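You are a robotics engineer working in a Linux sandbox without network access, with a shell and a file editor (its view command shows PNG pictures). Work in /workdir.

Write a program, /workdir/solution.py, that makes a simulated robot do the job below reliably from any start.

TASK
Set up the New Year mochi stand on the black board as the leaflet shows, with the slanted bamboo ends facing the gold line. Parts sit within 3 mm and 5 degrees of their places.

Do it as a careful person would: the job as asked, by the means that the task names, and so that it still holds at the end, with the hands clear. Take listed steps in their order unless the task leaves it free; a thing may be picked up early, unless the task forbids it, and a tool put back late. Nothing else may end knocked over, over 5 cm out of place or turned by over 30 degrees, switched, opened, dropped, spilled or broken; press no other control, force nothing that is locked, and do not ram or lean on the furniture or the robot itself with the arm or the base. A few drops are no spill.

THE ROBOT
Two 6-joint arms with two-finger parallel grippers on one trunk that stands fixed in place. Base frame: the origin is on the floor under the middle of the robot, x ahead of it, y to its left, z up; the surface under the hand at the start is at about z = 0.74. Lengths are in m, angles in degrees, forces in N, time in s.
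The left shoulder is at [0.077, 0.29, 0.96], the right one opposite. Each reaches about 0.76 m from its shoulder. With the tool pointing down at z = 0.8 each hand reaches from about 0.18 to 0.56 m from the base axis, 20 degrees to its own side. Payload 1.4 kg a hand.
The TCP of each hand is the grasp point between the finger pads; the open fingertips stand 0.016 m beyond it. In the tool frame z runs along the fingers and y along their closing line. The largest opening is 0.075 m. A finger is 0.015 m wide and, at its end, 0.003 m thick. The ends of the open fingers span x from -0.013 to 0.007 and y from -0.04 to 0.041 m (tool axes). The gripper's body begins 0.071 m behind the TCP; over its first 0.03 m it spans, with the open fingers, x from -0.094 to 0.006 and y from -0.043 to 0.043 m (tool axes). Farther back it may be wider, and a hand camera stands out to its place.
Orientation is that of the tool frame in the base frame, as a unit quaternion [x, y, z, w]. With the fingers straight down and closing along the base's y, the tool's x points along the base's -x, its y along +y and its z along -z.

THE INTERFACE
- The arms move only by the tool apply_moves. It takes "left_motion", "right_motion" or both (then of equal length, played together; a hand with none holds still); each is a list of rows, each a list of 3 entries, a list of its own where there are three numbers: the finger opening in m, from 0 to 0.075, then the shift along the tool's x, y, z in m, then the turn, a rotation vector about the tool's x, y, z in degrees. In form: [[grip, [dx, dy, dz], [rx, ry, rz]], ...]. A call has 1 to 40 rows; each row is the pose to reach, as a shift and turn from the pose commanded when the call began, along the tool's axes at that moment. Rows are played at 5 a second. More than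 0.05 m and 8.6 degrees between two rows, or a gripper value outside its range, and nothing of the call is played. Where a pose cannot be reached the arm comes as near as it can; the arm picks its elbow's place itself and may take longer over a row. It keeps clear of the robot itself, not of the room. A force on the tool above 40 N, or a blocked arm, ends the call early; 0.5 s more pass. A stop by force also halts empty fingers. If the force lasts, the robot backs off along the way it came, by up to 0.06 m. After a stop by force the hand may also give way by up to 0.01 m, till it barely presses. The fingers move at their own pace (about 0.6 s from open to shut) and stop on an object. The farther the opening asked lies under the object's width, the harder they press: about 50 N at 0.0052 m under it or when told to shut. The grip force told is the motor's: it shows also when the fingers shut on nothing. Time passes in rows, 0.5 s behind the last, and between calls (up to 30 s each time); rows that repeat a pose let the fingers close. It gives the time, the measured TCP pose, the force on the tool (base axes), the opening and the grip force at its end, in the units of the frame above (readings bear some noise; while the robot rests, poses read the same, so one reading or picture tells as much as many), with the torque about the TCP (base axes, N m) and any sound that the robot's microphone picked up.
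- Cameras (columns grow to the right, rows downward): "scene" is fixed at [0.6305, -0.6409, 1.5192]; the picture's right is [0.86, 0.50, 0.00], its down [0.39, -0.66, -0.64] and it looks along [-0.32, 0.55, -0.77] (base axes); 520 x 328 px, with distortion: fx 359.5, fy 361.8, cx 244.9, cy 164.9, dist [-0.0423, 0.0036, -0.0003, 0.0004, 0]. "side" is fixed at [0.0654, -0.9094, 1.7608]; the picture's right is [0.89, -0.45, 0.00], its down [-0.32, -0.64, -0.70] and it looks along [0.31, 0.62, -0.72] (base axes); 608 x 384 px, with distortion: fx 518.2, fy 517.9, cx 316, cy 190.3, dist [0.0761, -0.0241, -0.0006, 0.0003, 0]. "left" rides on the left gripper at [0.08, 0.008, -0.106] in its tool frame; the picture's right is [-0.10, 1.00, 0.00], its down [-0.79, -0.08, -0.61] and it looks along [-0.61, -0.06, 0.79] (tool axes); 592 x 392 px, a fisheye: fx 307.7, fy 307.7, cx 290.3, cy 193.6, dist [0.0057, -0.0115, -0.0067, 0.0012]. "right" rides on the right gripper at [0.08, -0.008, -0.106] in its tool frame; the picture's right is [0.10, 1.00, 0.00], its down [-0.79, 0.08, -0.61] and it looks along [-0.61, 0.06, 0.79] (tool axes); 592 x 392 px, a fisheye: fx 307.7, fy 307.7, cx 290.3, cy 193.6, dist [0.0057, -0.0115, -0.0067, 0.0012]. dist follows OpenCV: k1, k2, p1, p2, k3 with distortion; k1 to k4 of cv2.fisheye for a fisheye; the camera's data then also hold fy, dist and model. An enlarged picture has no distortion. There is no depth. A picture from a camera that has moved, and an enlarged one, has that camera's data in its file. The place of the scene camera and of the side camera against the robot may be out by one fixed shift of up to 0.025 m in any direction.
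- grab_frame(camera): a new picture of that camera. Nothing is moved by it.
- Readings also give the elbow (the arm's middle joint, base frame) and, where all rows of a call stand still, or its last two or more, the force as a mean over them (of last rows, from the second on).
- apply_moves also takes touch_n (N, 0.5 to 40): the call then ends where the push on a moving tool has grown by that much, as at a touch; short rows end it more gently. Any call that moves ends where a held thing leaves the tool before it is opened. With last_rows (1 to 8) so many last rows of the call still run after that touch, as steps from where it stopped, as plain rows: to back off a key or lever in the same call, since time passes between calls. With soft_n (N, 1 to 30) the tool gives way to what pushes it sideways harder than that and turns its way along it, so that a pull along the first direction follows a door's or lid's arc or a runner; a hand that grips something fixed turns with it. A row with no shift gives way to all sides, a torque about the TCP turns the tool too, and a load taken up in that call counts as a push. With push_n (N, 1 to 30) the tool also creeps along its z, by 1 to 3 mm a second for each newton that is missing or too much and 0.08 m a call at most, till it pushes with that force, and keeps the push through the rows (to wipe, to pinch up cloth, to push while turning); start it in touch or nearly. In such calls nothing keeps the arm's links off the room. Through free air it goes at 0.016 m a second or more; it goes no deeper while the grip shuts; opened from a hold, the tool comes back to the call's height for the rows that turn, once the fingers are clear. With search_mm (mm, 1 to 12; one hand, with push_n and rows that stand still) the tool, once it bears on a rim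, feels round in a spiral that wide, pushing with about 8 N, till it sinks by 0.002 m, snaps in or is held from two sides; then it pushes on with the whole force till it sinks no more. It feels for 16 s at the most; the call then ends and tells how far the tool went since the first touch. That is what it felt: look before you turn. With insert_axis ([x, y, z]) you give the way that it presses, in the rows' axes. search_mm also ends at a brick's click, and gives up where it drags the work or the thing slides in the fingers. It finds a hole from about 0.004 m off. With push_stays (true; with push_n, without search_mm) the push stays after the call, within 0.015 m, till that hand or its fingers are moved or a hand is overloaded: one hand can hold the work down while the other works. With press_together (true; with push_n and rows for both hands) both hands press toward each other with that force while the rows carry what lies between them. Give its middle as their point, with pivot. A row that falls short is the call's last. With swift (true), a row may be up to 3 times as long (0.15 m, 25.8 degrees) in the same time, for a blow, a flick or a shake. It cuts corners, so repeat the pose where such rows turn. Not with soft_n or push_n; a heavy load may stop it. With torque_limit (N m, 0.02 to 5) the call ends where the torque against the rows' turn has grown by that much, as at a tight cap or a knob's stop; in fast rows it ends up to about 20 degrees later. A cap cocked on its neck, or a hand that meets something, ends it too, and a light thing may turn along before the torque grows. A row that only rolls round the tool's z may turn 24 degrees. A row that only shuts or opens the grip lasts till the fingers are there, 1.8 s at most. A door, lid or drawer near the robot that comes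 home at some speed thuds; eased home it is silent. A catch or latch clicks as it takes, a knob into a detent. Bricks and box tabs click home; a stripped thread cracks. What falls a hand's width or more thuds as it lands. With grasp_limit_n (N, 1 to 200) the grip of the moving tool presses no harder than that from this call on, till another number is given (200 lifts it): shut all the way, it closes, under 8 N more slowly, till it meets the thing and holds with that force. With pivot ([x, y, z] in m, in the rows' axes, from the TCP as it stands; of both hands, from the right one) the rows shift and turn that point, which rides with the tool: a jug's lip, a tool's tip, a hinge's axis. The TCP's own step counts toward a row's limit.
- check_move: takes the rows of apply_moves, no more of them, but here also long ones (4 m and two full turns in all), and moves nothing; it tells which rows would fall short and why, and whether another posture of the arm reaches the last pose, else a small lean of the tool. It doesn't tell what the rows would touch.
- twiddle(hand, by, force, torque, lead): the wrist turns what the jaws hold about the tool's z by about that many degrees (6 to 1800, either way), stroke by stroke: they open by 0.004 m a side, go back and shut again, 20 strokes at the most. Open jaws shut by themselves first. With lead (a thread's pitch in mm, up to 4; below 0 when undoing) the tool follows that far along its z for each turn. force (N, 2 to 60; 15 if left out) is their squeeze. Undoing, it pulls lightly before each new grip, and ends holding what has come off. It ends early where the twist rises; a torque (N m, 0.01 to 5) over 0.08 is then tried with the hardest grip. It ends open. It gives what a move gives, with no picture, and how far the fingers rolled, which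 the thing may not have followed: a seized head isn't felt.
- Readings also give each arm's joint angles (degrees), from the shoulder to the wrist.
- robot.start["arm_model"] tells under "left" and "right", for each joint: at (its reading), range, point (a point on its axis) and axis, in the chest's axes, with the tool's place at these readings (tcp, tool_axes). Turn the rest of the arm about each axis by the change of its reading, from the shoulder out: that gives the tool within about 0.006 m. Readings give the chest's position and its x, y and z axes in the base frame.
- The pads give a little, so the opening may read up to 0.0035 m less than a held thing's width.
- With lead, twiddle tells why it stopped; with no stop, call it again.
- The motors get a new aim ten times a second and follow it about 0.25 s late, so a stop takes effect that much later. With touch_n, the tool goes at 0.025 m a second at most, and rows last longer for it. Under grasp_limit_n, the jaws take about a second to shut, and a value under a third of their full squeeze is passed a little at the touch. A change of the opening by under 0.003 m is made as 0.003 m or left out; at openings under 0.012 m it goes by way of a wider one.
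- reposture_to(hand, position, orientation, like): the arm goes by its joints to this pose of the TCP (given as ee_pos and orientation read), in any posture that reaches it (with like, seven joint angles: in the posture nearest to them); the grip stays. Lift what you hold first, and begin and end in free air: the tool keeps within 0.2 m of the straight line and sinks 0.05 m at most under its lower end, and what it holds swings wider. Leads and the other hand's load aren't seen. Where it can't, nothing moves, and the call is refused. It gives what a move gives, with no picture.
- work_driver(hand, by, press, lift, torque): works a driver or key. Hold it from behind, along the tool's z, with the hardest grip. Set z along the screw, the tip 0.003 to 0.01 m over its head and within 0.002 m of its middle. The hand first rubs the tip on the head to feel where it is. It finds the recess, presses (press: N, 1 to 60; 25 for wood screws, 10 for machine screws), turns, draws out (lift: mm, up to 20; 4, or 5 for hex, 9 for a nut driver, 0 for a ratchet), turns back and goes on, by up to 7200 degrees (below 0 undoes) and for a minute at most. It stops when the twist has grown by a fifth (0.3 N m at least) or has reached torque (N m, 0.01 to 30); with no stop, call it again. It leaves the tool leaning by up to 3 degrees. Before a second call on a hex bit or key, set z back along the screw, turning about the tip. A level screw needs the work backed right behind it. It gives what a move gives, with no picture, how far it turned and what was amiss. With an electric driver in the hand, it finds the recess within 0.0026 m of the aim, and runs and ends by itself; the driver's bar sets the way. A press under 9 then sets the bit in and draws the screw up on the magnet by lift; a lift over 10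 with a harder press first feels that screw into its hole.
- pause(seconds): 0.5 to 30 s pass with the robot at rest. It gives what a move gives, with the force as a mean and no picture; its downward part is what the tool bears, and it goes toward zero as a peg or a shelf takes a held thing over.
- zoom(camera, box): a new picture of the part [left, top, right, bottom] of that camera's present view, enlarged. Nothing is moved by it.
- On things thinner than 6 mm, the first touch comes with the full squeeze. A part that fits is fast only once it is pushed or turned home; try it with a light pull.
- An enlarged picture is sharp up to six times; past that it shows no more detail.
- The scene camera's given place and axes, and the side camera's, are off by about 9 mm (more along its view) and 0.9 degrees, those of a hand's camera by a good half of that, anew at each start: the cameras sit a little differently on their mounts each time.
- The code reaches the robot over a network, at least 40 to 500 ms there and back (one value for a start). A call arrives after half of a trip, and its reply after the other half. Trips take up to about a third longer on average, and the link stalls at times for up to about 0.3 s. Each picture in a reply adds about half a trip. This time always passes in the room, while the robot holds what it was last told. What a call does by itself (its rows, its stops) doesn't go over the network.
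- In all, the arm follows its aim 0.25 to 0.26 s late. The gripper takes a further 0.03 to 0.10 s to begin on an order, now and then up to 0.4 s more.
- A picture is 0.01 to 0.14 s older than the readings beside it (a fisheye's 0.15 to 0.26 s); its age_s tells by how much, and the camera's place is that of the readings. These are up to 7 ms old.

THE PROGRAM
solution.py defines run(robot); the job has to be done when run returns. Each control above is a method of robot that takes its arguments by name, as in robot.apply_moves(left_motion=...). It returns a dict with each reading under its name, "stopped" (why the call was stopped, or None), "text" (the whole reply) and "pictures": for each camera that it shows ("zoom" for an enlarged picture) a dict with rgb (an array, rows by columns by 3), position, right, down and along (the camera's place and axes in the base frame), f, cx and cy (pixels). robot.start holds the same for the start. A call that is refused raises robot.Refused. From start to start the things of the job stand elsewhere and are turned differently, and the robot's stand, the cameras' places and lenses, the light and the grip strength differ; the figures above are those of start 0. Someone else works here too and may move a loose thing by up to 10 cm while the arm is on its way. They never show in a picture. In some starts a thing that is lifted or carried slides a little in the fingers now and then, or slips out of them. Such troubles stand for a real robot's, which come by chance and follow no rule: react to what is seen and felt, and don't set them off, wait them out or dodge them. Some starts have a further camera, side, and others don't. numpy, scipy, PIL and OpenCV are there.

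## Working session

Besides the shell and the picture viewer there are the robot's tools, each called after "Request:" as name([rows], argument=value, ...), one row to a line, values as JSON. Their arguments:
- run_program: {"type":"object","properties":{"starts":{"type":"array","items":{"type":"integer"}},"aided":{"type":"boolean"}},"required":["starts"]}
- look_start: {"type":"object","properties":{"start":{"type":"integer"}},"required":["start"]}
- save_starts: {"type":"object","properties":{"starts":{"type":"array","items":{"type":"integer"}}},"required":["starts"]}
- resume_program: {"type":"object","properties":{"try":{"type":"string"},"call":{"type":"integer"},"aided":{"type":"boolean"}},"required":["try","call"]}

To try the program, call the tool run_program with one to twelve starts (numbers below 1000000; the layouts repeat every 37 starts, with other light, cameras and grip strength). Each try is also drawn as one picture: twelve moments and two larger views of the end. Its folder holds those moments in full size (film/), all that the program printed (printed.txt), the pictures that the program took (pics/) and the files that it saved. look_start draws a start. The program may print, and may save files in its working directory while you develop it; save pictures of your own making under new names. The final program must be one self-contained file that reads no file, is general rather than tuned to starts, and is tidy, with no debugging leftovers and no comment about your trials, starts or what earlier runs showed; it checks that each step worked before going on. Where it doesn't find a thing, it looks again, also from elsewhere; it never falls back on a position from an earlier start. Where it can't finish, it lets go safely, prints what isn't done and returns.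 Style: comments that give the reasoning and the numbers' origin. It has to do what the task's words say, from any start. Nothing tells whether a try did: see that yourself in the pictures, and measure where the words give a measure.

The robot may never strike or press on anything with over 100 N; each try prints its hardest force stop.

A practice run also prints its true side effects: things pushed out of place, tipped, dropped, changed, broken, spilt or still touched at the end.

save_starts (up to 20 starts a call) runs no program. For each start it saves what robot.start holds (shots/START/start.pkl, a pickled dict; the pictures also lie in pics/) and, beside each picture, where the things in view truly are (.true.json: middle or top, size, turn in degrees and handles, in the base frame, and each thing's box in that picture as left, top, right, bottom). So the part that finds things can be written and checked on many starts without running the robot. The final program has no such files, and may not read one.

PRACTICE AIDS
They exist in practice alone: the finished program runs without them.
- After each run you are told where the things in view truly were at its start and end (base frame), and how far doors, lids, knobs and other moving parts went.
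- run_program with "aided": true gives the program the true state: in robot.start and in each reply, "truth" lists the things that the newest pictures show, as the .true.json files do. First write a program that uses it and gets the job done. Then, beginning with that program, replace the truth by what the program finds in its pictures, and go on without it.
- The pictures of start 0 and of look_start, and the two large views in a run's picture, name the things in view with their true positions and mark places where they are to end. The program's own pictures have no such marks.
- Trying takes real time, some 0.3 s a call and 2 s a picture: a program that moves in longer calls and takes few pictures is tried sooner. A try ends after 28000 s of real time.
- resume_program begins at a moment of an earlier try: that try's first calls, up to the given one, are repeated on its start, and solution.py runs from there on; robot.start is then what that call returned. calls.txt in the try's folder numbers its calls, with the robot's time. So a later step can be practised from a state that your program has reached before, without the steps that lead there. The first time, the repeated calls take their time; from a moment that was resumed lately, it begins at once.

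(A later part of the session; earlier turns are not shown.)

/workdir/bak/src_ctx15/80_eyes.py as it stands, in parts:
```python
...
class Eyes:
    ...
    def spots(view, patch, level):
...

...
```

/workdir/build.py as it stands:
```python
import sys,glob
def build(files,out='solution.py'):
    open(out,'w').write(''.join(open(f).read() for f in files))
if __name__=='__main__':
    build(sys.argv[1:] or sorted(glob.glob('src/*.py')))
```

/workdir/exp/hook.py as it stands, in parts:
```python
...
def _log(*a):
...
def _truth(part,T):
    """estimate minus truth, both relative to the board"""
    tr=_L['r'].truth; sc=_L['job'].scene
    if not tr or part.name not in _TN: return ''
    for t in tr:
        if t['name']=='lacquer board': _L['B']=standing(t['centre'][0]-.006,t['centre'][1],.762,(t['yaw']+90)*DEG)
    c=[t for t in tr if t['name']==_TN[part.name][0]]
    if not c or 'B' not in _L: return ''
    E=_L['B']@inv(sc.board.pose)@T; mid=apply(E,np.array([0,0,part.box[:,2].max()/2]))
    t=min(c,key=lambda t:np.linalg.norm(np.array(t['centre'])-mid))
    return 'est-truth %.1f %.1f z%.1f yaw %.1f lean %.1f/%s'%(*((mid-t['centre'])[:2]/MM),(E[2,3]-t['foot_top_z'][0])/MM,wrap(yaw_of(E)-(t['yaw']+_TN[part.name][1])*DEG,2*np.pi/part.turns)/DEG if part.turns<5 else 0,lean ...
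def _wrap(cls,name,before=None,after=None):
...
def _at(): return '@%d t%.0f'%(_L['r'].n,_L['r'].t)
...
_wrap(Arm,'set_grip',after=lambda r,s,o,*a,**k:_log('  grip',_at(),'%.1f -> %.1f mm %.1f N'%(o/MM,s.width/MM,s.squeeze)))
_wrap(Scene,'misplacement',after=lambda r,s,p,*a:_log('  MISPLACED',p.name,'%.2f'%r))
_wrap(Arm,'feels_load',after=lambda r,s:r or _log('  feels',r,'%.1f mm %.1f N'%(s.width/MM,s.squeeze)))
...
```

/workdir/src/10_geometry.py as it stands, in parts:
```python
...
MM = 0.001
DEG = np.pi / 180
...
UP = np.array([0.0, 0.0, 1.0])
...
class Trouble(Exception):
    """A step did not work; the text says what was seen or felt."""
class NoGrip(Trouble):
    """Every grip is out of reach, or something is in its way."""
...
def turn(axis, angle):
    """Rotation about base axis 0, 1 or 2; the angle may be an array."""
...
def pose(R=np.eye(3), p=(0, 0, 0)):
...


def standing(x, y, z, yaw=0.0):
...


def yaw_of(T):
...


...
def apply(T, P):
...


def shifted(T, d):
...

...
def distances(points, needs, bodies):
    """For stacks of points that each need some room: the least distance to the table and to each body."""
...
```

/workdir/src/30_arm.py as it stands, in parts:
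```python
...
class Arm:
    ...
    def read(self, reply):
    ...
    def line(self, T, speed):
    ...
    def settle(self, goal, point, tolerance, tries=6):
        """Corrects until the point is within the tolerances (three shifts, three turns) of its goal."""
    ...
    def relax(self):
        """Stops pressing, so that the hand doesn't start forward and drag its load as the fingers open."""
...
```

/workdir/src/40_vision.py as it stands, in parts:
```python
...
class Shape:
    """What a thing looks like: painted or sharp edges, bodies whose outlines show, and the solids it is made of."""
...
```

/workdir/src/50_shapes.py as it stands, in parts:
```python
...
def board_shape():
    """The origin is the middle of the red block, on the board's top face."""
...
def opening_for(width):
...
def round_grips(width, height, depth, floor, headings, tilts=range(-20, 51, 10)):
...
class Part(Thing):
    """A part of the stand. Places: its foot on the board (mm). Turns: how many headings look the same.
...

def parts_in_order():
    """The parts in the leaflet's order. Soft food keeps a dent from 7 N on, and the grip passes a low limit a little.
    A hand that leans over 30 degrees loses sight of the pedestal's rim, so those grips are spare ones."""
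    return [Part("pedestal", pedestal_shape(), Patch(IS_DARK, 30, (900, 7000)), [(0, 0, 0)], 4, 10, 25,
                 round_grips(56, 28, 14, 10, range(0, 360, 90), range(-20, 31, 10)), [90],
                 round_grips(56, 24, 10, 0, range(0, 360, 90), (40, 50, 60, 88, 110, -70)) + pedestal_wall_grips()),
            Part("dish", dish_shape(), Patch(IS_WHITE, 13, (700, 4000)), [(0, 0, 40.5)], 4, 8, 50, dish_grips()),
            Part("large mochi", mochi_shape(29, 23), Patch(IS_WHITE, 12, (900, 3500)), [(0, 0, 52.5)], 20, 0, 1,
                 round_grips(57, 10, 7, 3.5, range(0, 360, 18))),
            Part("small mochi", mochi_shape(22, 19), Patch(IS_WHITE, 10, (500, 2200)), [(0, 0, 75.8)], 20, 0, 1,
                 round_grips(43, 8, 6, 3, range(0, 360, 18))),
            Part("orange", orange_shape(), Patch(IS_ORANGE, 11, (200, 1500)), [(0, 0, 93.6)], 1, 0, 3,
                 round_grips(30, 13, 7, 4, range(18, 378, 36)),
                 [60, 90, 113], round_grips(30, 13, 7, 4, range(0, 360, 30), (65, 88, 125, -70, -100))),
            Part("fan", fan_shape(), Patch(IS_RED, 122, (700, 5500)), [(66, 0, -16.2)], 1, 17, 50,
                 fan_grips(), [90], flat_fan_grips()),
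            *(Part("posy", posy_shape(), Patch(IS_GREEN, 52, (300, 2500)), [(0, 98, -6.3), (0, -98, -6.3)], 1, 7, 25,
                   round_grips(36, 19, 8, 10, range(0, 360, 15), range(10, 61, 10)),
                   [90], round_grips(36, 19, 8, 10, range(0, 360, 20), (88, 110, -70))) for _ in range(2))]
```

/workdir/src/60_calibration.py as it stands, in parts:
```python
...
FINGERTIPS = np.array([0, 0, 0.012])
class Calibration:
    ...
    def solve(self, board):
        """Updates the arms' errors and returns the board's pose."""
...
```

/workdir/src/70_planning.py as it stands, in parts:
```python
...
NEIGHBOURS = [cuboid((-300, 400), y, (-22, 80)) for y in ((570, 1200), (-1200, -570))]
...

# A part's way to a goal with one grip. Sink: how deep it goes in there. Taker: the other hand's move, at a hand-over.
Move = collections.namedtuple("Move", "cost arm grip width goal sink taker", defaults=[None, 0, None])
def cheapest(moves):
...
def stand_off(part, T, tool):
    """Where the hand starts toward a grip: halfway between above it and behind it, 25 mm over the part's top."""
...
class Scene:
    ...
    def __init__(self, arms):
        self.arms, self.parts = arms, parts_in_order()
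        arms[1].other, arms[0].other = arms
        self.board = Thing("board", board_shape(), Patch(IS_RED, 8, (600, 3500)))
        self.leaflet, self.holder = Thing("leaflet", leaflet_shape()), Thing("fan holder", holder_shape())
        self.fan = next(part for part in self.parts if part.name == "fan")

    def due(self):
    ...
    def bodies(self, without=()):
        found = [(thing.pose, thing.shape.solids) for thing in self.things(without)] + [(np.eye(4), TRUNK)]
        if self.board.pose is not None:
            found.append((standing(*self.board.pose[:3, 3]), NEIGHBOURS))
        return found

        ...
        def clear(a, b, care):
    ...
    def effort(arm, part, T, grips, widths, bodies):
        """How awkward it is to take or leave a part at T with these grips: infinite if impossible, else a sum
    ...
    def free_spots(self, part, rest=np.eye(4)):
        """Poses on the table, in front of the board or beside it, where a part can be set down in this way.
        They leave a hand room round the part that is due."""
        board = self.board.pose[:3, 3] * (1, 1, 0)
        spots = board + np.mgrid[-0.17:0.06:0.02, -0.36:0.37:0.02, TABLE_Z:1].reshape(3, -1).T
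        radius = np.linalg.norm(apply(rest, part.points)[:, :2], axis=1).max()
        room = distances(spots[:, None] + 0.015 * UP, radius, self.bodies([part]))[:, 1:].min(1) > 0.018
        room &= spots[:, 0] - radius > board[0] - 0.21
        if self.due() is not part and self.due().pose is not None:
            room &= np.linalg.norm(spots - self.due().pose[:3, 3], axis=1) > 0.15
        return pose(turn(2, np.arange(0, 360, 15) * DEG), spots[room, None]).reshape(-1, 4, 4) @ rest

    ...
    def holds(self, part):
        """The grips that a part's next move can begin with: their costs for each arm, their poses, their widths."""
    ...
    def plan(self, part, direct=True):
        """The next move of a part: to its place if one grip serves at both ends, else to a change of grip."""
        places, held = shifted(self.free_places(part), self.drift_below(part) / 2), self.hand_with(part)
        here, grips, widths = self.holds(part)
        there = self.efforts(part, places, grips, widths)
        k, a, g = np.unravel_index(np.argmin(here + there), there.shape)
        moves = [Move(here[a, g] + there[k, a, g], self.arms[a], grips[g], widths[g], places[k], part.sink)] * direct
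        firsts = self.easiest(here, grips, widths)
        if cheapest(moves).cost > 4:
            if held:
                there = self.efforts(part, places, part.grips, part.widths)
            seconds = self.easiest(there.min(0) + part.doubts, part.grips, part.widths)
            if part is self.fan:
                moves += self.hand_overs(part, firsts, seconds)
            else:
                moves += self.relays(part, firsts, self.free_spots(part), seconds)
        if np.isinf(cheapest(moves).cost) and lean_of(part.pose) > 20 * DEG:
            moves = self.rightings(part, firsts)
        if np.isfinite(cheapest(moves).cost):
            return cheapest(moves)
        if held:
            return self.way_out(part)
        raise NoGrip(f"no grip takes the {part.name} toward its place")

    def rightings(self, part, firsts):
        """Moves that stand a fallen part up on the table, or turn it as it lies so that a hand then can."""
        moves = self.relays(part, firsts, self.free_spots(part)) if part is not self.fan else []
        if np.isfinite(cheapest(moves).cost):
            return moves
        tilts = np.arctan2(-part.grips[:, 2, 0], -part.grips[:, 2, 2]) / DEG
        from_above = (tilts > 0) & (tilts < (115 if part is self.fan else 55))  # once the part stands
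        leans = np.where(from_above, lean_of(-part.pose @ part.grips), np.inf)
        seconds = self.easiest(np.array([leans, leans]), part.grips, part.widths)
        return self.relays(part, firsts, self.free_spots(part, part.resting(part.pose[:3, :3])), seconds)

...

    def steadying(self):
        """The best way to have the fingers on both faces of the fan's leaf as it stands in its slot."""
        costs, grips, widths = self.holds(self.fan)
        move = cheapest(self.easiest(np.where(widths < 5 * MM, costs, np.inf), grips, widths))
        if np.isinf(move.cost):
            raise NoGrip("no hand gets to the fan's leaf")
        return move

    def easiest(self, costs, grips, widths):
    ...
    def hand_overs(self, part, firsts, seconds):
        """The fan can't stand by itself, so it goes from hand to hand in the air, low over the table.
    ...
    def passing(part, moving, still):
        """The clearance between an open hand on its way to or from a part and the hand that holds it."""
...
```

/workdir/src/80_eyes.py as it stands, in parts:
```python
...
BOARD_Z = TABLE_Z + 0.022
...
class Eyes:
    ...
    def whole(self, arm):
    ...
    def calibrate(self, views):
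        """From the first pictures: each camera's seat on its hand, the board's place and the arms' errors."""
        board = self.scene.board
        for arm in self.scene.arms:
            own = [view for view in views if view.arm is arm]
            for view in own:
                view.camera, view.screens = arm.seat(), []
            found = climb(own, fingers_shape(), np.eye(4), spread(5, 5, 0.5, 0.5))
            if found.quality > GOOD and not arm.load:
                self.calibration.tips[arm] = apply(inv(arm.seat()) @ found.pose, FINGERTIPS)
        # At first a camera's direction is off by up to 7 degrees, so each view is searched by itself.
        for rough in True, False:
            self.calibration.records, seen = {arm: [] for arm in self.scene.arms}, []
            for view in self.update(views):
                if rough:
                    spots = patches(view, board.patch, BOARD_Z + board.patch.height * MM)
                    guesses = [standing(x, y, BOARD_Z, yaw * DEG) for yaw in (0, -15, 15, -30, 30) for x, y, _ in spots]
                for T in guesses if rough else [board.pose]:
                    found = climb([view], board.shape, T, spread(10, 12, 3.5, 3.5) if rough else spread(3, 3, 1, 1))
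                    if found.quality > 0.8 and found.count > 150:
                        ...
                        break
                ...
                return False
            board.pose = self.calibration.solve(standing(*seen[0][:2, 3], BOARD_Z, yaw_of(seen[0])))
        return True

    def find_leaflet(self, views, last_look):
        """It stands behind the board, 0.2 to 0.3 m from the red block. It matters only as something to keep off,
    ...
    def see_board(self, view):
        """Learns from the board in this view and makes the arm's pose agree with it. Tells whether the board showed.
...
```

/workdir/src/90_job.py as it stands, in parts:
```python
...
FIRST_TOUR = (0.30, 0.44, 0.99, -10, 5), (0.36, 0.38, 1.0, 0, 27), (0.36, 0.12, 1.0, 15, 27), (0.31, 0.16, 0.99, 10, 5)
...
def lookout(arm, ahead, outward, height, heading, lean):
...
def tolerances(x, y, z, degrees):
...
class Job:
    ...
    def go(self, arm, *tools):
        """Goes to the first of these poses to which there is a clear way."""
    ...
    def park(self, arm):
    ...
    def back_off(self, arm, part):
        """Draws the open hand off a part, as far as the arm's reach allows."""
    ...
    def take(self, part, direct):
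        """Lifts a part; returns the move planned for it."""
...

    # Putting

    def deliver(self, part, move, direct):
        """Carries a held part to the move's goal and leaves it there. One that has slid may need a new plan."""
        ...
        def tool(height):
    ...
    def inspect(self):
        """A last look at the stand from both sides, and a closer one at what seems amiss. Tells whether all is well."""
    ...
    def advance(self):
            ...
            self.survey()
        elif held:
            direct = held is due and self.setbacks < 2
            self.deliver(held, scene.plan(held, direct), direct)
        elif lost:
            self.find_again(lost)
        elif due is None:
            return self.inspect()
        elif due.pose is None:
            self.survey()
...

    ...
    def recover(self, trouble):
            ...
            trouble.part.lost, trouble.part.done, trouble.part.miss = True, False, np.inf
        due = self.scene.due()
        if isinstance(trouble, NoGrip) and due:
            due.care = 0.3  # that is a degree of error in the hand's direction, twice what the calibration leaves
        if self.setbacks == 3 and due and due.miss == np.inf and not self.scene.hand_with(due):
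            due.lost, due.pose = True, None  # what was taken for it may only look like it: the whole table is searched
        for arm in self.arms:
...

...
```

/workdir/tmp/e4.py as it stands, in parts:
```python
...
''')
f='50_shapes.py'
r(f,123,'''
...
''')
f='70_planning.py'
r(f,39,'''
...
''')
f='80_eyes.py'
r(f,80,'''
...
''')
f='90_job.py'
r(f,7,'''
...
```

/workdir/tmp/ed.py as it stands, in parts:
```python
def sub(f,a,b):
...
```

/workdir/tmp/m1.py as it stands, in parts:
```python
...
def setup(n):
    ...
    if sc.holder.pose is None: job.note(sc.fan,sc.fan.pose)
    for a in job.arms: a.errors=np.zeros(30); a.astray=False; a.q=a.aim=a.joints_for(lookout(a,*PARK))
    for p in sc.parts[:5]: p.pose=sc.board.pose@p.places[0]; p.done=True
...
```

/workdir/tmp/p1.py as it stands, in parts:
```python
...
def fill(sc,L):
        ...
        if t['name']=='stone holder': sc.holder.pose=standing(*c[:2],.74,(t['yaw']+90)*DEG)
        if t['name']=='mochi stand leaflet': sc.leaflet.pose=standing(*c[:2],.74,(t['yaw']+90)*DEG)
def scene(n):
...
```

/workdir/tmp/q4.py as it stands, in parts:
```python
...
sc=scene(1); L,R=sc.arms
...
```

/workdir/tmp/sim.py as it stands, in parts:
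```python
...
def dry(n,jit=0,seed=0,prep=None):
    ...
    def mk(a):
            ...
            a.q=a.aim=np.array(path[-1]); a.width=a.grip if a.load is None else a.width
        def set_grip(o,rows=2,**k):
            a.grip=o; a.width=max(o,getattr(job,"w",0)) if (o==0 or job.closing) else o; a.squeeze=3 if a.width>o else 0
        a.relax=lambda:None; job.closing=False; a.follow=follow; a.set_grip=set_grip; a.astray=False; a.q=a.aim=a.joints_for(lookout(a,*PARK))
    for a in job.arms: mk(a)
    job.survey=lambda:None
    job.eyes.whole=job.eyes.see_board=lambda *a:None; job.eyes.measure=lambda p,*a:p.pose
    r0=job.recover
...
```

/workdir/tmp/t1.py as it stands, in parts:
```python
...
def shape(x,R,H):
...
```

```bash
cd /workdir && export PYTHONPATH=$PYTHONPATH:/workdir/tmp && python3 - <<'E'
from ed import sub
sub('50_shapes.py','''def parts_in_order():''','''def red_block():
    """It is fixed to the board, and serves as its handle."""
    return Part("red block", Shape(board_shape().solids[1:]), None, [(0, 0, 0)], 1, 0, 25,
                round_grips(44, 6, 7, 2.5, [0], range(10, 41, 10)))


def parts_in_order():''')
sub('70_planning.py','''        self.fan = next(part for part in self.parts if part.name == "fan")
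''','''        self.fan, self.block = next(part for part in self.parts if part.name == "fan"), red_block()
        self.bench = None  # where the board stood at first; the table's edge and the neighbours go by that
        self.draw = None  # the shift that the board is still to get
''')
sub('70_planning.py','''        if self.board.pose is not None:
            found.append((standing(*self.board.pose[:3, 3]), NEIGHBOURS))
''','''        if self.bench is not None:
            found.append((standing(*self.bench), NEIGHBOURS))
''')
sub('70_planning.py','''        room = distances(spots[:, None] + 0.015 * UP, radius, self.bodies([part]))[:, 1:].min(1) > 0.018
        room &= spots[:, 0] - radius > board[0] - 0.21
''','''        bodies = self.bodies([part]) + [self.drawn_board()]
        room = distances(spots[:, None] + 0.015 * UP, radius, bodies)[:, 1:].min(1) > 0.018
        room &= spots[:, 0] - radius > self.bench[0] - TABLE_FRONT
''')
sub('70_planning.py','''# A part's way to a goal''','''TABLE_FRONT = 0.21  # the table reaches at least this far from the board's middle toward the robot
DRAW = 43 * MM      # the board may end 5 cm from where it stood

# A part's way to a goal''')
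sub('70_planning.py','''    def steadying(self):''','''    def fan_cost(self, shift):
        """The cost of the fan's move to its slot behind the finished stack, if the board were shifted."""
        poses = {thing: thing.pose for thing in (self.board, *self.parts[:5])}
        self.board.pose = shifted(self.board.pose, shift)
        for part in self.parts[:5]:
            part.pose = self.board.pose @ part.places[0]
        try:
            return self.plan(self.fan).cost
        except NoGrip:
            return np.inf
        finally:
            for thing, T in poses.items():
                thing.pose = T

    def best_draw(self):
        """A slot over 0.6 m ahead is at the end of the arms' reach. Unless the hand that picks up the fan gets
        there with ease, the bare board is drawn nearer first, in the direction that helps most."""
        if self.fan.pose is None or (self.board.pose @ self.fan.places[0])[0, 3] < 0.6 or self.fan_cost(0 * UP) < 2:
            return 0 * UP
        return min(DRAW * turn(2, np.array([180, 160, 200]) * DEG)[..., 0], key=self.fan_cost)

    def drawn_board(self):
        return shifted(self.board.pose, self.draw), self.board.shape.solids

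    def in_boards_way(self):
        return next((part for part in self.parts if part.pose is not None and part is not self.fan
                     and distances(apply(part.pose, part.points), 0, [self.drawn_board()])[1:].min() < 0.012), None)

    def drawing(self):
        self.block.pose = self.board.pose
        move = cheapest(self.easiest(*self.holds(self.block)))
        if np.isinf(move.cost):
            raise NoGrip("no hand gets to the red block")
        return move

    def steadying(self):''')
sub('80_eyes.py','''            board.pose = self.calibration.solve(standing(*seen[0][:2, 3], BOARD_Z, yaw_of(seen[0])))
        return True''','''            board.pose = self.calibration.solve(standing(*seen[0][:2, 3], BOARD_Z, yaw_of(seen[0])))
        if self.scene.bench is None:
            self.scene.bench = board.pose[:3, 3]
        return True''')
sub('90_job.py','''    # Putting
''','''    def draw_board(self):
        """Slides the bare board nearer by its red block, once its way is clear. It is then measured anew."""
        scene, board, part = self.scene, self.scene.board, self.scene.in_boards_way()
        if part:
            return self.deliver(part, self.take(part, False), False)
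        move = scene.drawing()
        arm, arm.grip = move.arm, opening_for(move.width)
        self.park(arm.other)
        self.go(arm, stand_off(scene.block, board.pose, board.pose @ move.grip))
        if self.eyes.see_board(self.eyes.whole(arm)):
            self.move(arm, arm.approach, board.pose @ move.grip)
            arm.settle(board.pose @ move.grip, FINGERTIPS, tolerances(2.5, 2.5, 1.7, 4), 2)
            arm.set_grip(0, 3, grasp_limit_n=scene.block.squeeze)
            if abs(arm.width - move.width) < 4 * MM:
                arm.line(shifted(arm.tool(), scene.draw), 0.015)
                arm.relax()
                scene.draw = 0 * UP
            arm.set_grip(opening_for(move.width))
            self.back_off(arm, scene.block)
        board.pose = None
        if scene.draw.any():
            raise Trouble("the fingers don't get hold of the red block")

    # Putting
''')
sub('90_job.py','''        elif held:
            direct = held is due and self.setbacks < 2
''','''        elif scene.draw is None:
            scene.draw = scene.best_draw()
        elif held:
            direct = held is due and self.setbacks < 2 and not scene.draw.any()
''')
sub('90_job.py','''        elif due is None:
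            return self.inspect()
''','''        elif scene.draw.any():
            self.draw_board()
        elif due is None:
            return self.inspect()
''')
sub('90_job.py','''        due = self.scene.due()
        if isinstance(trouble, NoGrip) and due:
''','''        due = self.scene.due()
        if self.setbacks > 2 and self.scene.draw is not None:  # the board stays where it is, then
            self.scene.draw = 0 * UP
        if isinstance(trouble, NoGrip) and due:
''')
sub('70_planning.py','''                moves += self.hand_overs(part, firsts, seconds)
''','''                moves += self.hand_overs(part, firsts, seconds)
                if np.isinf(cheapest(moves).cost):  # the hand that has it may need it back, with another grip
                    moves = self.hand_overs(part, firsts, self.go_betweens(part, seconds))
''')
sub('70_planning.py','''    def rightings(self''','''    def go_betweens(self, part, seconds):
        """Grips of the other hand from which one of these can take the fan over."""
        usable = np.array([[any(second.arm is not arm and self.passing(part, second, Move(0, arm, grip, width)) > 4 * MM
                                for second in seconds[:3]) for grip, width in zip(part.grips, part.widths)]
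                           for arm in self.arms])
        efforts = [self.effort(arm, part, standing(0.42, 0, 0.82), part.grips, part.widths, None) for arm in self.arms]
        return self.easiest(np.where(usable, efforts + part.doubts + 2, np.inf), part.grips, part.widths)

    def rightings(self''')
s=open('tmp/sim.py').read()
s=s.replace("    job.survey=lambda:None\n","""    B=[sc.board.pose]; sc.bench=B[0][:3,3]
    def survey():
        if sc.board.pose is None:
            sc.board.pose=shifted(B[0],B[1]); out.append('DRAWN %s'%np.round(B[1]/MM))
            for a in job.arms: job.go(a,lookout(a,*FIRST_TOUR[0]))
    job.survey=survey
    d0=job.draw_board
    def draw(): B[1:]=[sc.draw]; job.w=44*MM; d0()
    job.draw_board=draw
""").replace("job.eyes.whole=job.eyes.see_board=lambda *a:None","job.eyes.whole=job.eyes.see_board=lambda *a:True")
s=s.replace("def set_grip(o,rows=2,**k):\n            a.grip=o; a.width=max(o,getattr(job,\"w\",0)) if (o==0 or job.closing) else o","def set_grip(o,rows=2,**k):\n            a.grip=o; a.width=max(o,getattr(job,\"w\",0)) if (o==0 or job.closing) else o")
open('tmp/sim.py','w').write(s)
s=open('tmp/m1.py').read().replace("    for a in job.arms:","    sc.bench=sc.board.pose[:3,3]; sc.draw=np.zeros(3)\n    for a in job.arms:",1); open('tmp/m1.py','w').write(s)
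import json
json.dump({'things':[dict(name='lacquer board',centre=[.608,-.095,.756],yaw=-90),dict(name='mochi stand leaflet',centre=[.80,-.115,.873],yaw=-81)]},open('shots/32/pics/extra.true.json','w'))
E
grep -n "def distances" -A22 src/10_geometry.py; grep -n "def leaflet_shape" -A14 src/50_shapes.py; python3 build.py src/*.py exp/hook.py;  (timeout 200 python3 tmp/sim.py 20 28 32 > tmp/a.txt 2>&1 & timeout 200 python3 tmp/sim.py 27 22 5 15 > tmp/b.txt 2>&1; wait); cat tmp/a.txt tmp/b.txt | sed -E 's/ \| W[0-9/]+//g' | cut -c1-520
```

```text
182:def distances(points, needs, bodies):
183-    """For stacks of points that each need some room: the least distance to the table and to each body."""
184-    x, y, z = (np.ascontiguousarray(c).ravel() for c in np.moveaxis(points, -1, 0))
185-    needs, count = np.broadcast_to(needs, points.shape[:-1]).ravel(), points.shape[-2]
186-    found = np.full((len(x) // count, len(bodies) + 1), FAR)
187-    found[:, 0] = np.minimum((z - TABLE_Z - needs).reshape(-1, count).min(1), FAR)
188-    for column, (T, solids) in enumerate(bodies, 1):
189-        corners = apply(T, np.vstack([solid.points for solid in solids]))
190-        low, high = corners.min(0) - FAR - needs.max(), corners.max(0) + FAR + needs.max()
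191-        near = np.nonzero((y > low[1]) & (y < high[1]) & (z < high[2]) & (x > low[0]) & (x < high[0]))[0]
192-        local = apply(inv(T), np.c_[x[near], y[near], z[near]])
193-        for solid in solids:
194-            close = np.all(np.maximum(solid.low - local, local - solid.high) < (FAR + needs[near])[:, None], 1)
195-            np.minimum.at(found[:, column], near[close] // count, solid.distance(local[close]) - needs[near[close]])
196-    return found.reshape(points.shape[:-2] + (-1,))
116:def leaflet_shape():
117-    tent = Solid(MM * np.array([(x, y, z) for y in (-210, 210) for x, z in ((-96.5, 0), (96.5, 0), (0, 265))]))
118-    face = [(-95.8, -210, 2), (-95.8, 210, 2), (0, 210, 265), (0, -210, 265)]
119-    return Shape([tent], [figure(np.array(face) - [0.5, 0, 0], PALE, 6)])
120-
121-
122-# The hand, in the tool frame. The fingers are given shut; the first lies on the side of +y.
123-# Each section: its z, the x of its back, its thickness.
124-FINGER_SECTIONS = (16, -6.4, 2.7), (-11.3, -25, 7.5), (-38, -46, 18.7), (-57, -94, 26), (-72, -94, 26)
125-FINGERS = [[Solid(MM * np.array([(x, side * y, z) for z, back, thick in piece for x in (7, back) for y in (0, thick)]))
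126-            for piece in (FINGER_SECTIONS[:2], FINGER_SECTIONS[1:3], FINGER_SECTIONS[2:])] for side in (1, -1)]
127-TIP_CORNERS = MM * np.array([(7, 0, 16), (-6.4, 0, 16)])
128-PALM = [cuboid((-94, 13), (-44, 44), (-100, -70)), lathe([(32, -200), (32, -100)], (-44, 0), 8)]
129-CAMERA = [cuboid((-10, 102), (-24, 24), (-150, -103))]
130-
20 0 25s/305s fanHr 4.5 | fanHr 4.4 | fanHr 3.9 | DRAWN [-40. -15.   0.] | pedl 0.2 | disl 0.1 | larl 0.9 | smar 0.8 | oral 0.7 | fanHr 3.9 | fanl 1.1 | posl 0.6 | pos*r 1.9 | posr 0.5 OK
28 0 39s/367s fanHr 3.7 | fanHr 3.0 | fanHr 3.0 | fanHr 3.0 | ped*r 1.4 | DRAWN [-40.  15.   0.] | pedr 0.2 | disl 0.3 | larr 0.7 | smar 0.6 | orar 0.6 | fanHr 3.0 | fanl 0.5 | pos*l 1.8 | posr 0.5 | pos*r 1.7 | posl 0.5 OK
27 0 28s/335s fanHr 4.4 | fanHr 3.1 | fanHr 3.3 | fanHr 3.0 | ped*r 1.4 | DRAWN [-40. -15.   0.] | pedl 0.2 | disl 0.2 | larr 0.8 | smar 0.6 | orar 0.6 | fanHr 3.0 | fanl 0.5 | tight | posl 0.5 | pos*r 1.8 | posr 0.5 OK
22 0 29s/298s fanHr 3.7 | fanHr 3.0 | fanHr 3.0 | fanHr 3.0 | lar*r 2.0 | DRAWN [-40.  15.   0.] | pedr 0.3 | disl 0.3 | larr 0.7 | smar 0.5 | orar 0.5 | fanHr 3.0 | fanl 0.5 | pos*l 1.8 | posr 0.5 | TROUBLE no grip takes the posy toward its place | TROUBLE no grip takes the posy toward its place | TROUBLE no grip takes the posy toward its place | not in its place: posy | not finished: no grip takes the posy toward its place NOT DONE
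5 0 41s/346s fanHr 4.2 | fanHr 3.6 | fanHr 3.6 | fanHr 3.6 | ped*r 1.4 | DRAWN [-40.  15.   0.] | pedr 0.2 | disl 0.3 | larr 0.7 | smar 0.6 | orar 0.9 | fanHr 3.6 | fanl 0.5 | posr 0.6 | pos*r 1.9 | posl 0.5 OK
15 0 21s/310s fanHr 3.0 | fanr 2.5 | fanr 2.1 | fanHr 2.3 | ped*l 1.4 | DRAWN [-40.  15.   0.] | pedr 0.2 | disl 0.2 | larr 0.7 | smar 0.5 | orar 0.5 | fanr 2.1 | posl 0.6 | pos*r 1.8 | posr 0.5 OK
```

```bash
cd /workdir && export PYTHONPATH=$PYTHONPATH:/workdir/tmp && cat tmp/a.txt | tail -2 | cut -c1-200; cat >> exp/hook.py <<'E'
_wrap(Job,'draw_board',before=lambda s:_log('NOTE draw',np.round(s.scene.draw/MM),_at()))
_wrap(Job,'find_again',before=lambda s,p:_log('NOTE find_again',p.name,_at()))
_wrap(Job,'survey',before=lambda s:_log('NOTE survey',_at()))
E
python3 build.py src/*.py exp/hook.py; nohup timeout 900 python3 tmp/sim.py 32 > tmp/c.txt 2>&1 &
```

```text
20 0 25s/305s fanHr 4.5 | fanHr 4.4 | fanHr 3.9 | DRAWN [-40. -15.   0.] | pedl 0.2 | disl 0.1 | larl 0.9 | W93/15/301 | smar 0.8 | W116/16/296 | oral 0.7 | W111/16/300 | fanHr 3.9 | W70/21/310 | fanl
28 0 39s/367s fanHr 3.7 | fanHr 3.0 | fanHr 3.0 | fanHr 3.0 | ped*r 1.4 | DRAWN [-40.  15.   0.] | pedr 0.2 | disl 0.3 | larr 0.7 | W94/15/302 | smar 0.6 | W116/16/299 | orar 0.6 | W62/16/379 | fanHr 
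```

Request:
run_program(starts=[26,24,29,27,20], aided=true)

```text
start 26: the program ran to its end; ended at 564 s after 339 calls; force stops 0; side effects: none; picture: runs/060_start26/film.png
truly, at the start (base frame, m): wooden pedestal middle [0.313, 0.112, 0.764], turned -51.0 degrees; offering dish middle [0.432, 0.457, 0.753], turned 50.0 degrees; large round mochi middle [0.446, -0.183, 0.751], turned -99.0 degrees; small round mochi middle [0.458, -0.298, 0.749], turned -108.0 degrees; little orange middle [0.349, -0.266, 0.752], turned 27.0 degrees; paper fan middle [0.571, -0.243, 0.827], turned -103.0 degrees; bamboo posy middle [0.308, 0.37, 0.791], turned -73.0 degrees; bamboo posy middle [0.336, -0.109, 0.791], turned 20.0 degrees; lacquer board middle [0.458, 0.055, 0.756], turned -90.0 degrees; stone holder middle [0.572, -0.244, 0.757], turned -103.0 degrees; mochi stand leaflet middle [0.665, 0.158, 0.873], turned -95.0 degrees
truly, at the end (base frame, m): wooden pedestal middle [0.452, 0.055, 0.786], turned 0.0 degrees; offering dish middle [0.451, 0.056, 0.815], turned 0.0 degrees; large round mochi middle [0.452, 0.055, 0.825], turned -175.0 degrees; small round mochi middle [0.452, 0.055, 0.846], turned -70.0 degrees; little orange middle [0.451, 0.055, 0.868], turned -92.0 degrees; paper fan middle [0.518, 0.055, 0.825], turned -91.0 degrees; bamboo posy middle [0.452, 0.154, 0.806], turned -87.0 degrees; bamboo posy middle [0.451, -0.043, 0.806], turned -88.0 degrees; teacup lid middle [0.32, -0.59, 0.755], turned 90.0 degrees; blue teacup middle [0.29, -0.7, 0.773], turned 90.0 degrees; thumb nut middle [0.352, 0.685, 0.749], turned 90.0 degrees; wooden saucer middle [0.42, -0.68, 0.748], turned 90.0 degrees; wooden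 pusher middle [0.442, 0.665, 0.768], turned 90.0 degrees; wooden pusher middle [0.442, 0.75, 0.768], turned 90.0 degrees; wooden pusher middle [0.522, 0.715, 0.768], turned 90.0 degrees
The mochi stand is set up.

start 24: the program ran to its end; ended at 843 s after 463 calls; force stops 0; side effects: none; picture: runs/060_start24/film.png
truly, at the start (base frame, m): wooden pedestal middle [0.462, 0.139, 0.764], turned -107.0 degrees; offering dish middle [0.553, 0.291, 0.753], turned 113.0 degrees; large round mochi middle [0.376, -0.304, 0.751], turned -123.0 degrees; small round mochi middle [0.499, -0.411, 0.749], turned 40.0 degrees; little orange middle [0.571, -0.273, 0.752], turned 105.0 degrees; paper fan middle [0.603, -0.376, 0.827], turned -94.0 degrees; bamboo posy middle [0.428, 0.244, 0.791], turned -25.0 degrees; bamboo posy middle [0.364, -0.142, 0.791], turned 4.0 degrees; teacup lid middle [0.37, -0.74, 0.755], turned 90.0 degrees; lacquer board middle [0.508, -0.095, 0.756], turned -90.0 degrees; blue teacup middle [0.34, -0.85, 0.773], turned 90.0 degrees; stone holder middle [0.604, -0.376, 0.757], turned -94.0 degrees
truly, at the end (base frame, m): wooden pedestal middle [0.502, -0.095, 0.786], turned -90.0 degrees; offering dish middle [0.503, -0.095, 0.815], turned 90.0 degrees; large round mochi middle [0.502, -0.096, 0.825], turned -72.0 degrees; small round mochi middle [0.503, -0.096, 0.846], turned 76.0 degrees; little orange middle [0.503, -0.096, 0.868], turned -90.0 degrees; paper fan middle [0.569, -0.095, 0.825], turned -90.0 degrees; bamboo posy middle [0.501, -0.193, 0.806], turned -89.0 degrees; bamboo posy middle [0.501, 0.003, 0.806], turned -90.0 degrees; thumb nut middle [0.402, 0.535, 0.749], turned 90.0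 degrees; thumb nut middle [0.402, 0.615, 0.749], turned 90.0 degrees; teacup lid middle [0.37, -0.74, 0.755], turned 90.0 degrees; wooden pusher middle [0.492, 0.515, 0.768], turned 90.0 degrees; wooden pusher middle [0.492, 0.6, 0.768], turned 90.0 degrees; blue teacup middle [0.34, -0.85, 0.773], turned 90.0 degrees; wooden pusher middle [0.572, 0.565, 0.768], turned 90.0 degrees
The mochi stand is set up.

start 29: the program ran to its end; ended at 808 s after 445 calls; force stops 0; side effects: none; picture: runs/060_start29/film.png
truly, at the start (base frame, m): wooden pedestal middle [0.405, 0.325, 0.764], turned -114.0 degrees; offering dish middle [0.543, 0.274, 0.753], turned 126.0 degrees; large round mochi middle [0.595, -0.474, 0.751], turned -42.0 degrees; small round mochi middle [0.589, -0.369, 0.749], turned -152.0 degrees; little orange middle [0.252, -0.105, 0.752], turned 40.0 degrees; paper fan middle [0.472, -0.367, 0.827], turned -63.0 degrees; bamboo posy middle [0.452, 0.088, 0.791], turned -2.0 degrees; bamboo posy middle [0.261, -0.376, 0.791], turned 3.0 degrees; lacquer board middle [0.408, -0.095, 0.756], turned -90.0 degrees; stone holder middle [0.473, -0.367, 0.757], turned -63.0 degrees; mochi stand leaflet middle [0.623, -0.073, 0.873], turned -94.0 degrees
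truly, at the end (base frame, m): wooden pedestal middle [0.402, -0.095, 0.786], turned 180.0 degrees; offering dish middle [0.401, -0.094, 0.815], turned 90.0 degrees; large round mochi middle [0.401, -0.095, 0.825], turned 137.0 degrees; small round mochi middle [0.401, -0.095, 0.846], turned 86.0 degrees; little orange middle [0.401, -0.095, 0.868], turned -89.0 degrees; paper fan middle [0.468, -0.095, 0.825], turned -90.0 degrees; bamboo posy middle [0.403, 0.003, 0.806], turned -89.0 degrees; bamboo posy middle [0.401, -0.194, 0.806], turned -90.0 degrees; thumb nut middle [0.302, 0.535, 0.749], turned 90.0 degrees; thumb nut middle [0.302, 0.615, 0.749], turned 90.0 degrees; wooden pusher middle [0.392, 0.515, 0.768], turned 90.0 degrees; wooden pusher middle [0.392, 0.6, 0.768], turned 90.0 degrees; teacup lid middle [0.27, -0.74, 0.755], turned 90.0 degrees; wooden pusher middle [0.472, 0.565, 0.768], turned 90.0 degrees; stone holder middle [0.473, -0.367, 0.757], turned -63.0 degrees; blue teacup middle [0.24, -0.85, 0.773], turned 90.0 degrees
The mochi stand is set up.

start 27: the program ran to its end; ended at 956 s after 505 calls; force stops 0; side effects: none; picture: runs/060_start27/film.png
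truly, at the start (base frame, m): wooden pedestal middle [0.414, -0.036, 0.764], turned -124.0 degrees; offering dish middle [0.589, 0.313, 0.753], turned 78.0 degrees; large round mochi middle [0.488, -0.24, 0.751], turned -94.0 degrees; small round mochi middle [0.399, -0.207, 0.749], turned 53.0 degrees; little orange middle [0.502, -0.155, 0.752], turned -170.0 degrees; paper fan middle [0.62, -0.177, 0.827], turned -96.0 degrees; bamboo posy middle [0.473, 0.246, 0.791], turned 6.0 degrees; bamboo posy middle [0.614, -0.274, 0.791], turned 21.0 degrees; teacup lid middle [0.42, -0.59, 0.755], turned 90.0 degrees; blue teacup middle [0.39, -0.7, 0.773], turned 90.0 degrees; lacquer board middle [0.558, 0.055, 0.756], turned -90.0 degrees; wooden saucer middle [0.52, -0.68, 0.748], turned 90.0 degrees
truly, at the end (base frame, m): wooden pedestal middle [0.529, 0.051, 0.786], turned -88.0 degrees; offering dish middle [0.529, 0.051, 0.815], turned 92.0 degrees; large round mochi middle [0.529, 0.051, 0.825], turned -126.0 degrees; small round mochi middle [0.528, 0.052, 0.846], turned -5.0 degrees; little orange middle [0.53, 0.051, 0.868], turned -90.0 degrees; paper fan middle [0.594, 0.053, 0.825], turned -90.0 degrees; bamboo posy middle [0.525, 0.149, 0.806], turned -87.0 degrees; bamboo posy middle [0.533, -0.048, 0.806], turned -88.0 degrees; teacup lid middle [0.42, -0.59, 0.755], turned 90.0 degrees; blue teacup middle [0.39, -0.7, 0.773], turned 90.0 degrees; thumb nut middle [0.452, 0.685, 0.749], turned 90.0 degrees; thumb nut middle [0.452, 0.765, 0.749], turned 90.0 degrees; wooden saucer middle [0.52, -0.68, 0.748], turned 90.0 degrees; wooden pusher middle [0.542, 0.665, 0.768], turned 90.0 degrees
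The mochi stand is set up.

start 20: the program ran to its end; ended at 1312 s after 657 calls; force stops 0; side effects: none; picture: runs/060_start20/film.png
truly, at the start (base frame, m): wooden pedestal middle [0.462, 0.287, 0.764], turned 169.0 degrees; offering dish middle [0.543, 0.429, 0.753], turned -180.0 degrees; large round mochi middle [0.46, -0.15, 0.751], turned 8.0 degrees; small round mochi middle [0.507, -0.074, 0.749], turned 85.0 degrees; little orange middle [0.447, -0.079, 0.752], turned -132.0 degrees; paper fan middle [0.671, -0.184, 0.827], turned -86.0 degrees; bamboo posy middle [0.396, 0.181, 0.791], turned 34.0 degrees; bamboo posy middle [0.632, -0.071, 0.791], turned 142.0 degrees; teacup lid middle [0.42, -0.54, 0.755], turned 90.0 degrees; blue teacup middle [0.39, -0.65, 0.773], turned 90.0 degrees; lacquer board middle [0.558, 0.105, 0.756], turned -90.0 degrees; wooden saucer middle [0.52, -0.63, 0.748], turned 90.0 degrees
truly, at the end (base frame, m): wooden pedestal middle [0.521, 0.095, 0.786], turned -180.0 degrees; offering dish middle [0.521, 0.094, 0.815], turned -179.0 degrees; large round mochi middle [0.524, 0.096, 0.825], turned -31.0 degrees; small round mochi middle [0.525, 0.095, 0.846], turned 138.0 degrees; little orange middle [0.524, 0.095, 0.868], turned -91.0 degrees; paper fan middle [0.588, 0.095, 0.825], turned -89.0 degrees; bamboo posy middle [0.52, 0.193, 0.806], turned -87.0 degrees; bamboo posy middle [0.521, -0.004, 0.806], turned -90.0 degrees; blue teacup middle [0.39, -0.65, 0.773], turned 90.0 degrees; teacup lid middle [0.42, -0.54, 0.755], turned 90.0 degrees; wooden saucer middle [0.52, -0.63, 0.748], turned 90.0 degrees; thumb nut middle [0.452, 0.735, 0.749], turned 90.0 degrees
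The mochi stand is set up.
```

```bash
cd /workdir; cat tmp/c.txt | sed -E 's/ \| W[0-9/]+//g' | cut -c1-700; for d in runs/060_*; do echo "== $d"; grep -E "TROUBLE|!! |Traceback|MISPLACED|NOTE|INSPECT|END" $d/log.txt | sed -E 's/  MISPLACED //; s/ +!! stopped ([0-9]+) .*(left the tool|force|blocked).*/STOP\1 \2/; s/TROUBLE/T/' | cut -c1-90 | sed '/INSPECT/,/END/{/INSPECT\|END\|^T\|NOTE/!d}' | tr '\n' '|'; echo; done; grep -A14 "NOTE draw" runs/060_start20/log.txt | cut -c1-140 | head -20
```

```text
32 0 201s/1020s ora*r 1.9 | DRAWN [-43.   0.   0.] | pedl 2.3 | disl 0.5 | larr 0.8 | smar 0.6 | orar 0.5 | fanHr 3.9 | pos*r 1.8 | fanHr 3.9 | pos*r 1.8 | fanHr 3.9 | pos*r 1.8 | fanHr 3.9 | pos*r 1.8 | fanHr 3.9 | pos*r 1.8 | fanHr 3.9 | pos*r 1.8 | fanHr 3.9 | pos*r 1.8 | fanHr 3.9 | pos*r 1.8 | fanHr 3.9 | pos*r 1.8 | fanHr 3.9 | pos*r 1.8 | fanHr 3.9 | pos*r 1.8 | fanHr 3.9 | pos*r 1.8 | fanHr 3.9 | pos*r 1.8 | fanHr 3.9 | pos*r 1.8 | fanHr 3.9 | pos*r 1.8 | fanHr 3.9 | pos*r 1.8 | fanHr 3.9 | pos*r 1.8 | fanHr 3.9 | pos*r 1.8 | fanHr 3.9 | pos*r 1.8 | fanHr 3.9 | pos*r 1.8 | fanHr 3.9 | pos*r 1.8 | fanHr 3.9 | pos*r 1.8 | fanHr 3.9 | pos*r 1.8 | fanHr 3.9 | pos*r 1.8 | fanHr 3.9 | pos*
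== runs/060_start20
NOTE survey @0 t0|T @20 t38 no grip takes the fan toward its place|NOTE draw [-40. -15.   0.] @20 t38|STOP30 left the tool|T @32 t91 the small mochi has slipped out of the fingers|NOTE find_again small mochi @33 t94|NOTE draw [-40. -15.   0.] @35 t96|NOTE draw [-40. -15.   0.] @52 t126|NOTE survey @61 t154|pedestal 0.17|dish 0.27|large mochi 0.62|small mochi 0.66|orange 0.81|orange 0.78|orange 0.73|orange 0.77|orange 0.35|T @337 t665 no grip takes the fan toward its place|STOP383 left the tool|   !! 383 heard: thud|T @384 t781 the fan has slipped out of the fingers|NOTE find_again fan @384 t781|fan 1.62|T @466 t976 the fan jams in its slot|fan 0.88|NOTE steady|fan 1.35|NOTE steady|fan 0.14|posy 0.54|posy 0.64|INSPECT @628 t1260|END @657 t1312 cpu 107|
== runs/060_start24
NOTE survey @0 t0|pedestal 0.05|dish 0.13|large mochi 0.30|small mochi 0.33|orange 0.74|orange 0.31|T @231 t470 the fan or its place doesn't show as it should|fan 1.29|NOTE steady|fan 0.80|NOTE steady|fan 0.49|posy 0.40|posy 0.55|INSPECT @382 t723|NOTE steady|INSPECT @439 t800|END @463 t843 cpu 70|
== runs/060_start26
NOTE survey @0 t0|pedestal 0.21|dish 0.15|large mochi 0.28|STOP116 left the tool|T @118 t210 the small mochi has slipped out of the fingers|NOTE find_again small mochi @119 t212|small mochi 0.21|orange 0.82|orange 1.03|orange 0.29|fan 0.31|posy 0.33|posy 0.47|INSPECT @316 t533|END @339 t564 cpu 51|
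== runs/060_start27
NOTE survey @0 t0|NOTE draw [-40. -15.   0.] @20 t36|NOTE draw [-40. -15.   0.] @37 t86|NOTE survey @46 t113|pedestal 0.07|dish 0.40|large mochi 0.39|STOP154 left the tool|T @156 t309 the small mochi has slipped out of the fingers|NOTE find_again small mochi @157 t312|T @162 t321 the orange isn't where it was|NOTE find_again orange @163 t324|small mochi 0.72|small mochi 1.07|small mochi 0.68|small mochi 0.54|orange 0.57|fan 0.89|NOTE steady|fan 0.27|posy 0.43|posy 0.59|INSPECT @482 t917|END @505 t956 cpu 96|
== runs/060_start29
NOTE survey @0 t0|pedestal 0.04|dish 0.24|large mochi 1.74|large mochi 0.96|large mochi 0.29|T @168 t344 the small mochi isn't where it was|NOTE find_again small mochi @169 t347|small mochi 1.02|small mochi 0.19|orange 0.18|fan 1.56|NOTE steady|fan 0.69|NOTE steady|fan 0.18|posy 0.42|posy 0.47|INSPECT @422 t769|END @445 t808 cpu 77|
NOTE draw [-40. -15.   0.] @20 t38
PLAN small mochi @20 t38 right cost 2.3 19/61  > 19/72 goal [-167.0, -105.0, -22.0] 
  measure small mochi @23 t72 q0.97 n108 [-4.5 -2.6 4.1 | -0.2 -0.2 0.0] est-truth -2.8 -2.5 z2.2 yaw 0.0 lean 0.2/0
  approach @24 t77 [0.2 0.6 0.8 | 0.2 -0.2 0.4]
  measure small mochi @26 t77 q0.98 n105 [-0.1 1.0 -0.3 | -0.1 0.4 -0.0] est-truth -2.8 -1.6 z1.9 yaw 0.0 lean 0.4/0
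  grip @27 t80 48.0 -> 46.9 mm 0.1 N
  grip @28 t83 0.0 -> 40.4 mm 1.2 N
   !! stopped 30 stopped in row 7 (right hand): the held thing left the tool; the commanded pose is now the measured one
  grip @31 t90 0.0 -> 0.1 mm 0.1 N
  grip @32 t91 0.0 -> 0.1 mm 0.1 N
  await @32 t91 0.1 mm 0.1 N
  feels False 0.1 mm 0.1 N
TROUBLE @32 t91 the small mochi has slipped out of the fingers
  feels False 0.1 mm 0.1 N
NOTE find_again small mochi @33 t94
--
NOTE draw [-40. -15.   0.] @35 t96
PLAN small mochi @35 t96 right cost 2.2 23/71  > 19/72 goal [-167.0, -105.0, -22.0] 
  measure small mochi @38 t102 q0.94 n107 [2.0 0.5 1.3 | -0.5 1.1 -0.0] est-truth -1.2 1.2 z0.8 yaw 0.0 lean 1.8/0
  approach @39 t107 [0.9 1.0 1.0 | 0.1 -0.2 0.2]
```

```bash
cd /workdir && pkill -f sim.py; python3 - <<'E'
import re,glob
for d in sorted(glob.glob('runs/057_*')+glob.glob('runs/060_*')):
    out=[]; pre=None
    for l in open(d+'/log.txt'):
        m=re.search(r'grip @\d+ t\d+ ([\d.]+) -> ([\d.]+) mm ([\d.]+) N',l)
        if m:
            if pre in('48.0','62.0') and m[1]=='0.0': out.append('%s/%s'%(m[2],m[3]))
            pre=m[1]
        if 'mochi has slipped' in l: out.append('SLIP')
    print(d[5:],*out)
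for d,n in(('060_start20',52),('060_start27',37)):
    t=open(f'runs/{d}/calls_text.txt').read().split('--- ')
    for c in t[n+4:n+10]:
        print(c.split('\n')[0][:60],re.findall(r'(left_ee_pos: \[[^\]]*\]|right_ee_pos: \[[^\]]*\]|gripper_width: [\d.]+|contact_force: \[[^\]]*\])',c)[:6].__repr__().replace('gripper_','').replace('contact_','').replace("'",''))
E
```

```text
057_start226 51.7/1.5 39.1/1.8
057_start229 55.0/0.5 SLIP 53.0/1.5 SLIP 54.0/0.6 41.0/1.0 39.5/2.0 39.0/2.3
057_start230 48.6/3.0 41.0/0.8 SLIP 37.6/2.2 40.7/0.9 41.0/1.5
057_start234 53.4/1.5 53.4/1.1 53.7/1.2 39.8/1.2
057_start235 50.4/2.0 51.6/1.3 37.9/3.2
057_start237 49.8/2.7 SLIP 49.0/2.3 39.5/2.0 37.8/2.4 40.3/0.9
060_start20 40.4/1.2 SLIP 39.3/1.3 49.3/2.4 39.3/1.9
060_start24 48.7/2.3 39.8/0.9
060_start26 51.4/1.4 39.6/1.4 SLIP 39.8/0.7
060_start27 51.3/1.6 41.3/0.8 41.7/1.6 41.0/0.8 SLIP 40.8/1.9 41.0/0.9 40.2/1.2 40.6/1.0
060_start29 50.3/2.4 54.4/0.5 50.8/1.8 36.3/3.8 41.5/0.7 37.9/2.4
56 apply_moves left_motion=16 rows, last [0.058, 0.0011, 0.0 [left_ee_pos: [0.5489, 0.1106, 0.7713], force: [-6.0, 1.4, 0.3], width: 0.058, right_ee_pos: [0.2321, -0.5231, 0.9857], force: [0.7, -0.2, -1.4], width: 0.0571]
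57 apply_moves left_motion=3 rows, last [0.0, 0.0, 0.0, 0.0, [left_ee_pos: [0.5494, 0.1103, 0.7714], force: [-6.3, 1.4, 1.5], width: 0.045, right_ee_pos: [0.2321, -0.5233, 0.9859], force: [0.0, 0.7, -2.9], width: 0.0571]
58 apply_moves left_motion=18 rows, last [0.0, 0.0267, -0.02 [left_ee_pos: [0.5206, 0.1002, 0.7716], force: [8.0, -0.5, -4.1], width: 0.045, right_ee_pos: [0.2322, -0.5237, 0.9862], force: [-0.5, 0.3, -1.9], width: 0.0571]
59 apply_moves left_motion=3 rows, last [0.0, -0.0011, 0.011 [left_ee_pos: [0.5217, 0.1026, 0.7715], force: [0.6, 0.0, -1.4], width: 0.045, right_ee_pos: [0.2322, -0.5238, 0.9863], force: [0.3, -0.5, -1.7], width: 0.0571]
60 apply_moves left_motion=2 rows, last [0.058, -0.0, -0.0,  [left_ee_pos: [0.5213, 0.1019, 0.7716], force: [0.9, 0.3, -0.7], width: 0.058, right_ee_pos: [0.2322, -0.5239, 0.9865], force: [0.6, -0.5, -1.3], width: 0.0571]
61 apply_moves left_motion=7 rows, last [0.058, -0.0083, 0.0 [left_ee_pos: [0.5137, 0.0989, 0.8059], force: [4.6, -2.0, -2.0], width: 0.058, right_ee_pos: [0.2322, -0.524, 0.9867], force: [0.2, -0.7, -1.2], width: 0.0571]
41 apply_moves left_motion=16 rows, last [0.058, 0.0044, 0.0 [left_ee_pos: [0.5451, 0.0547, 0.7808], force: [-6.4, 3.0, 1.7], width: 0.058, right_ee_pos: [0.222, -0.5258, 0.9907], force: [0.6, -0.7, -1.2], width: 0.0705]
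42 apply_moves left_motion=3 rows, last [0.0, 0.0, -0.0, 0.0 [left_ee_pos: [0.5454, 0.0551, 0.7809], force: [-7.0, 1.9, 2.1], width: 0.045, right_ee_pos: [0.222, -0.5261, 0.991], force: [0.4, 0.4, -1.8], width: 0.0705]
43 apply_moves left_motion=18 rows, last [0.0, 0.0296, -0.02 [left_ee_pos: [0.5202, 0.045, 0.7825], force: [8.0, -1.7, -4.0], width: 0.045, right_ee_pos: [0.2221, -0.5263, 0.9915], force: [-0.1, -1.8, -1.4], width: 0.0705]
44 apply_moves left_motion=3 rows, last [0.0, -0.0093, 0.014 [left_ee_pos: [0.5213, 0.0472, 0.7815], force: [0.5, -0.3, -1.8], width: 0.045, right_ee_pos: [0.2221, -0.5263, 0.9916], force: [-0.8, 0.0, -0.7], width: 0.0705]
45 apply_moves left_motion=2 rows, last [0.058, 0.0, -0.0, 0 [left_ee_pos: [0.5213, 0.0471, 0.7815], force: [-0.3, 0.4, -1.5], width: 0.058, right_ee_pos: [0.2221, -0.5264, 0.9917], force: [0.3, -0.6, -1.2], width: 0.0705]
46 apply_moves left_motion=6 rows, last [0.058, -0.008, -0.0 [left_ee_pos: [0.5135, 0.0447, 0.8121], force: [4.3, -2.4, -2.1], width: 0.058, right_ee_pos: [0.2222, -0.5264, 0.9919], force: [0.6, -0.5, -1.3], width: 0.0705]
```

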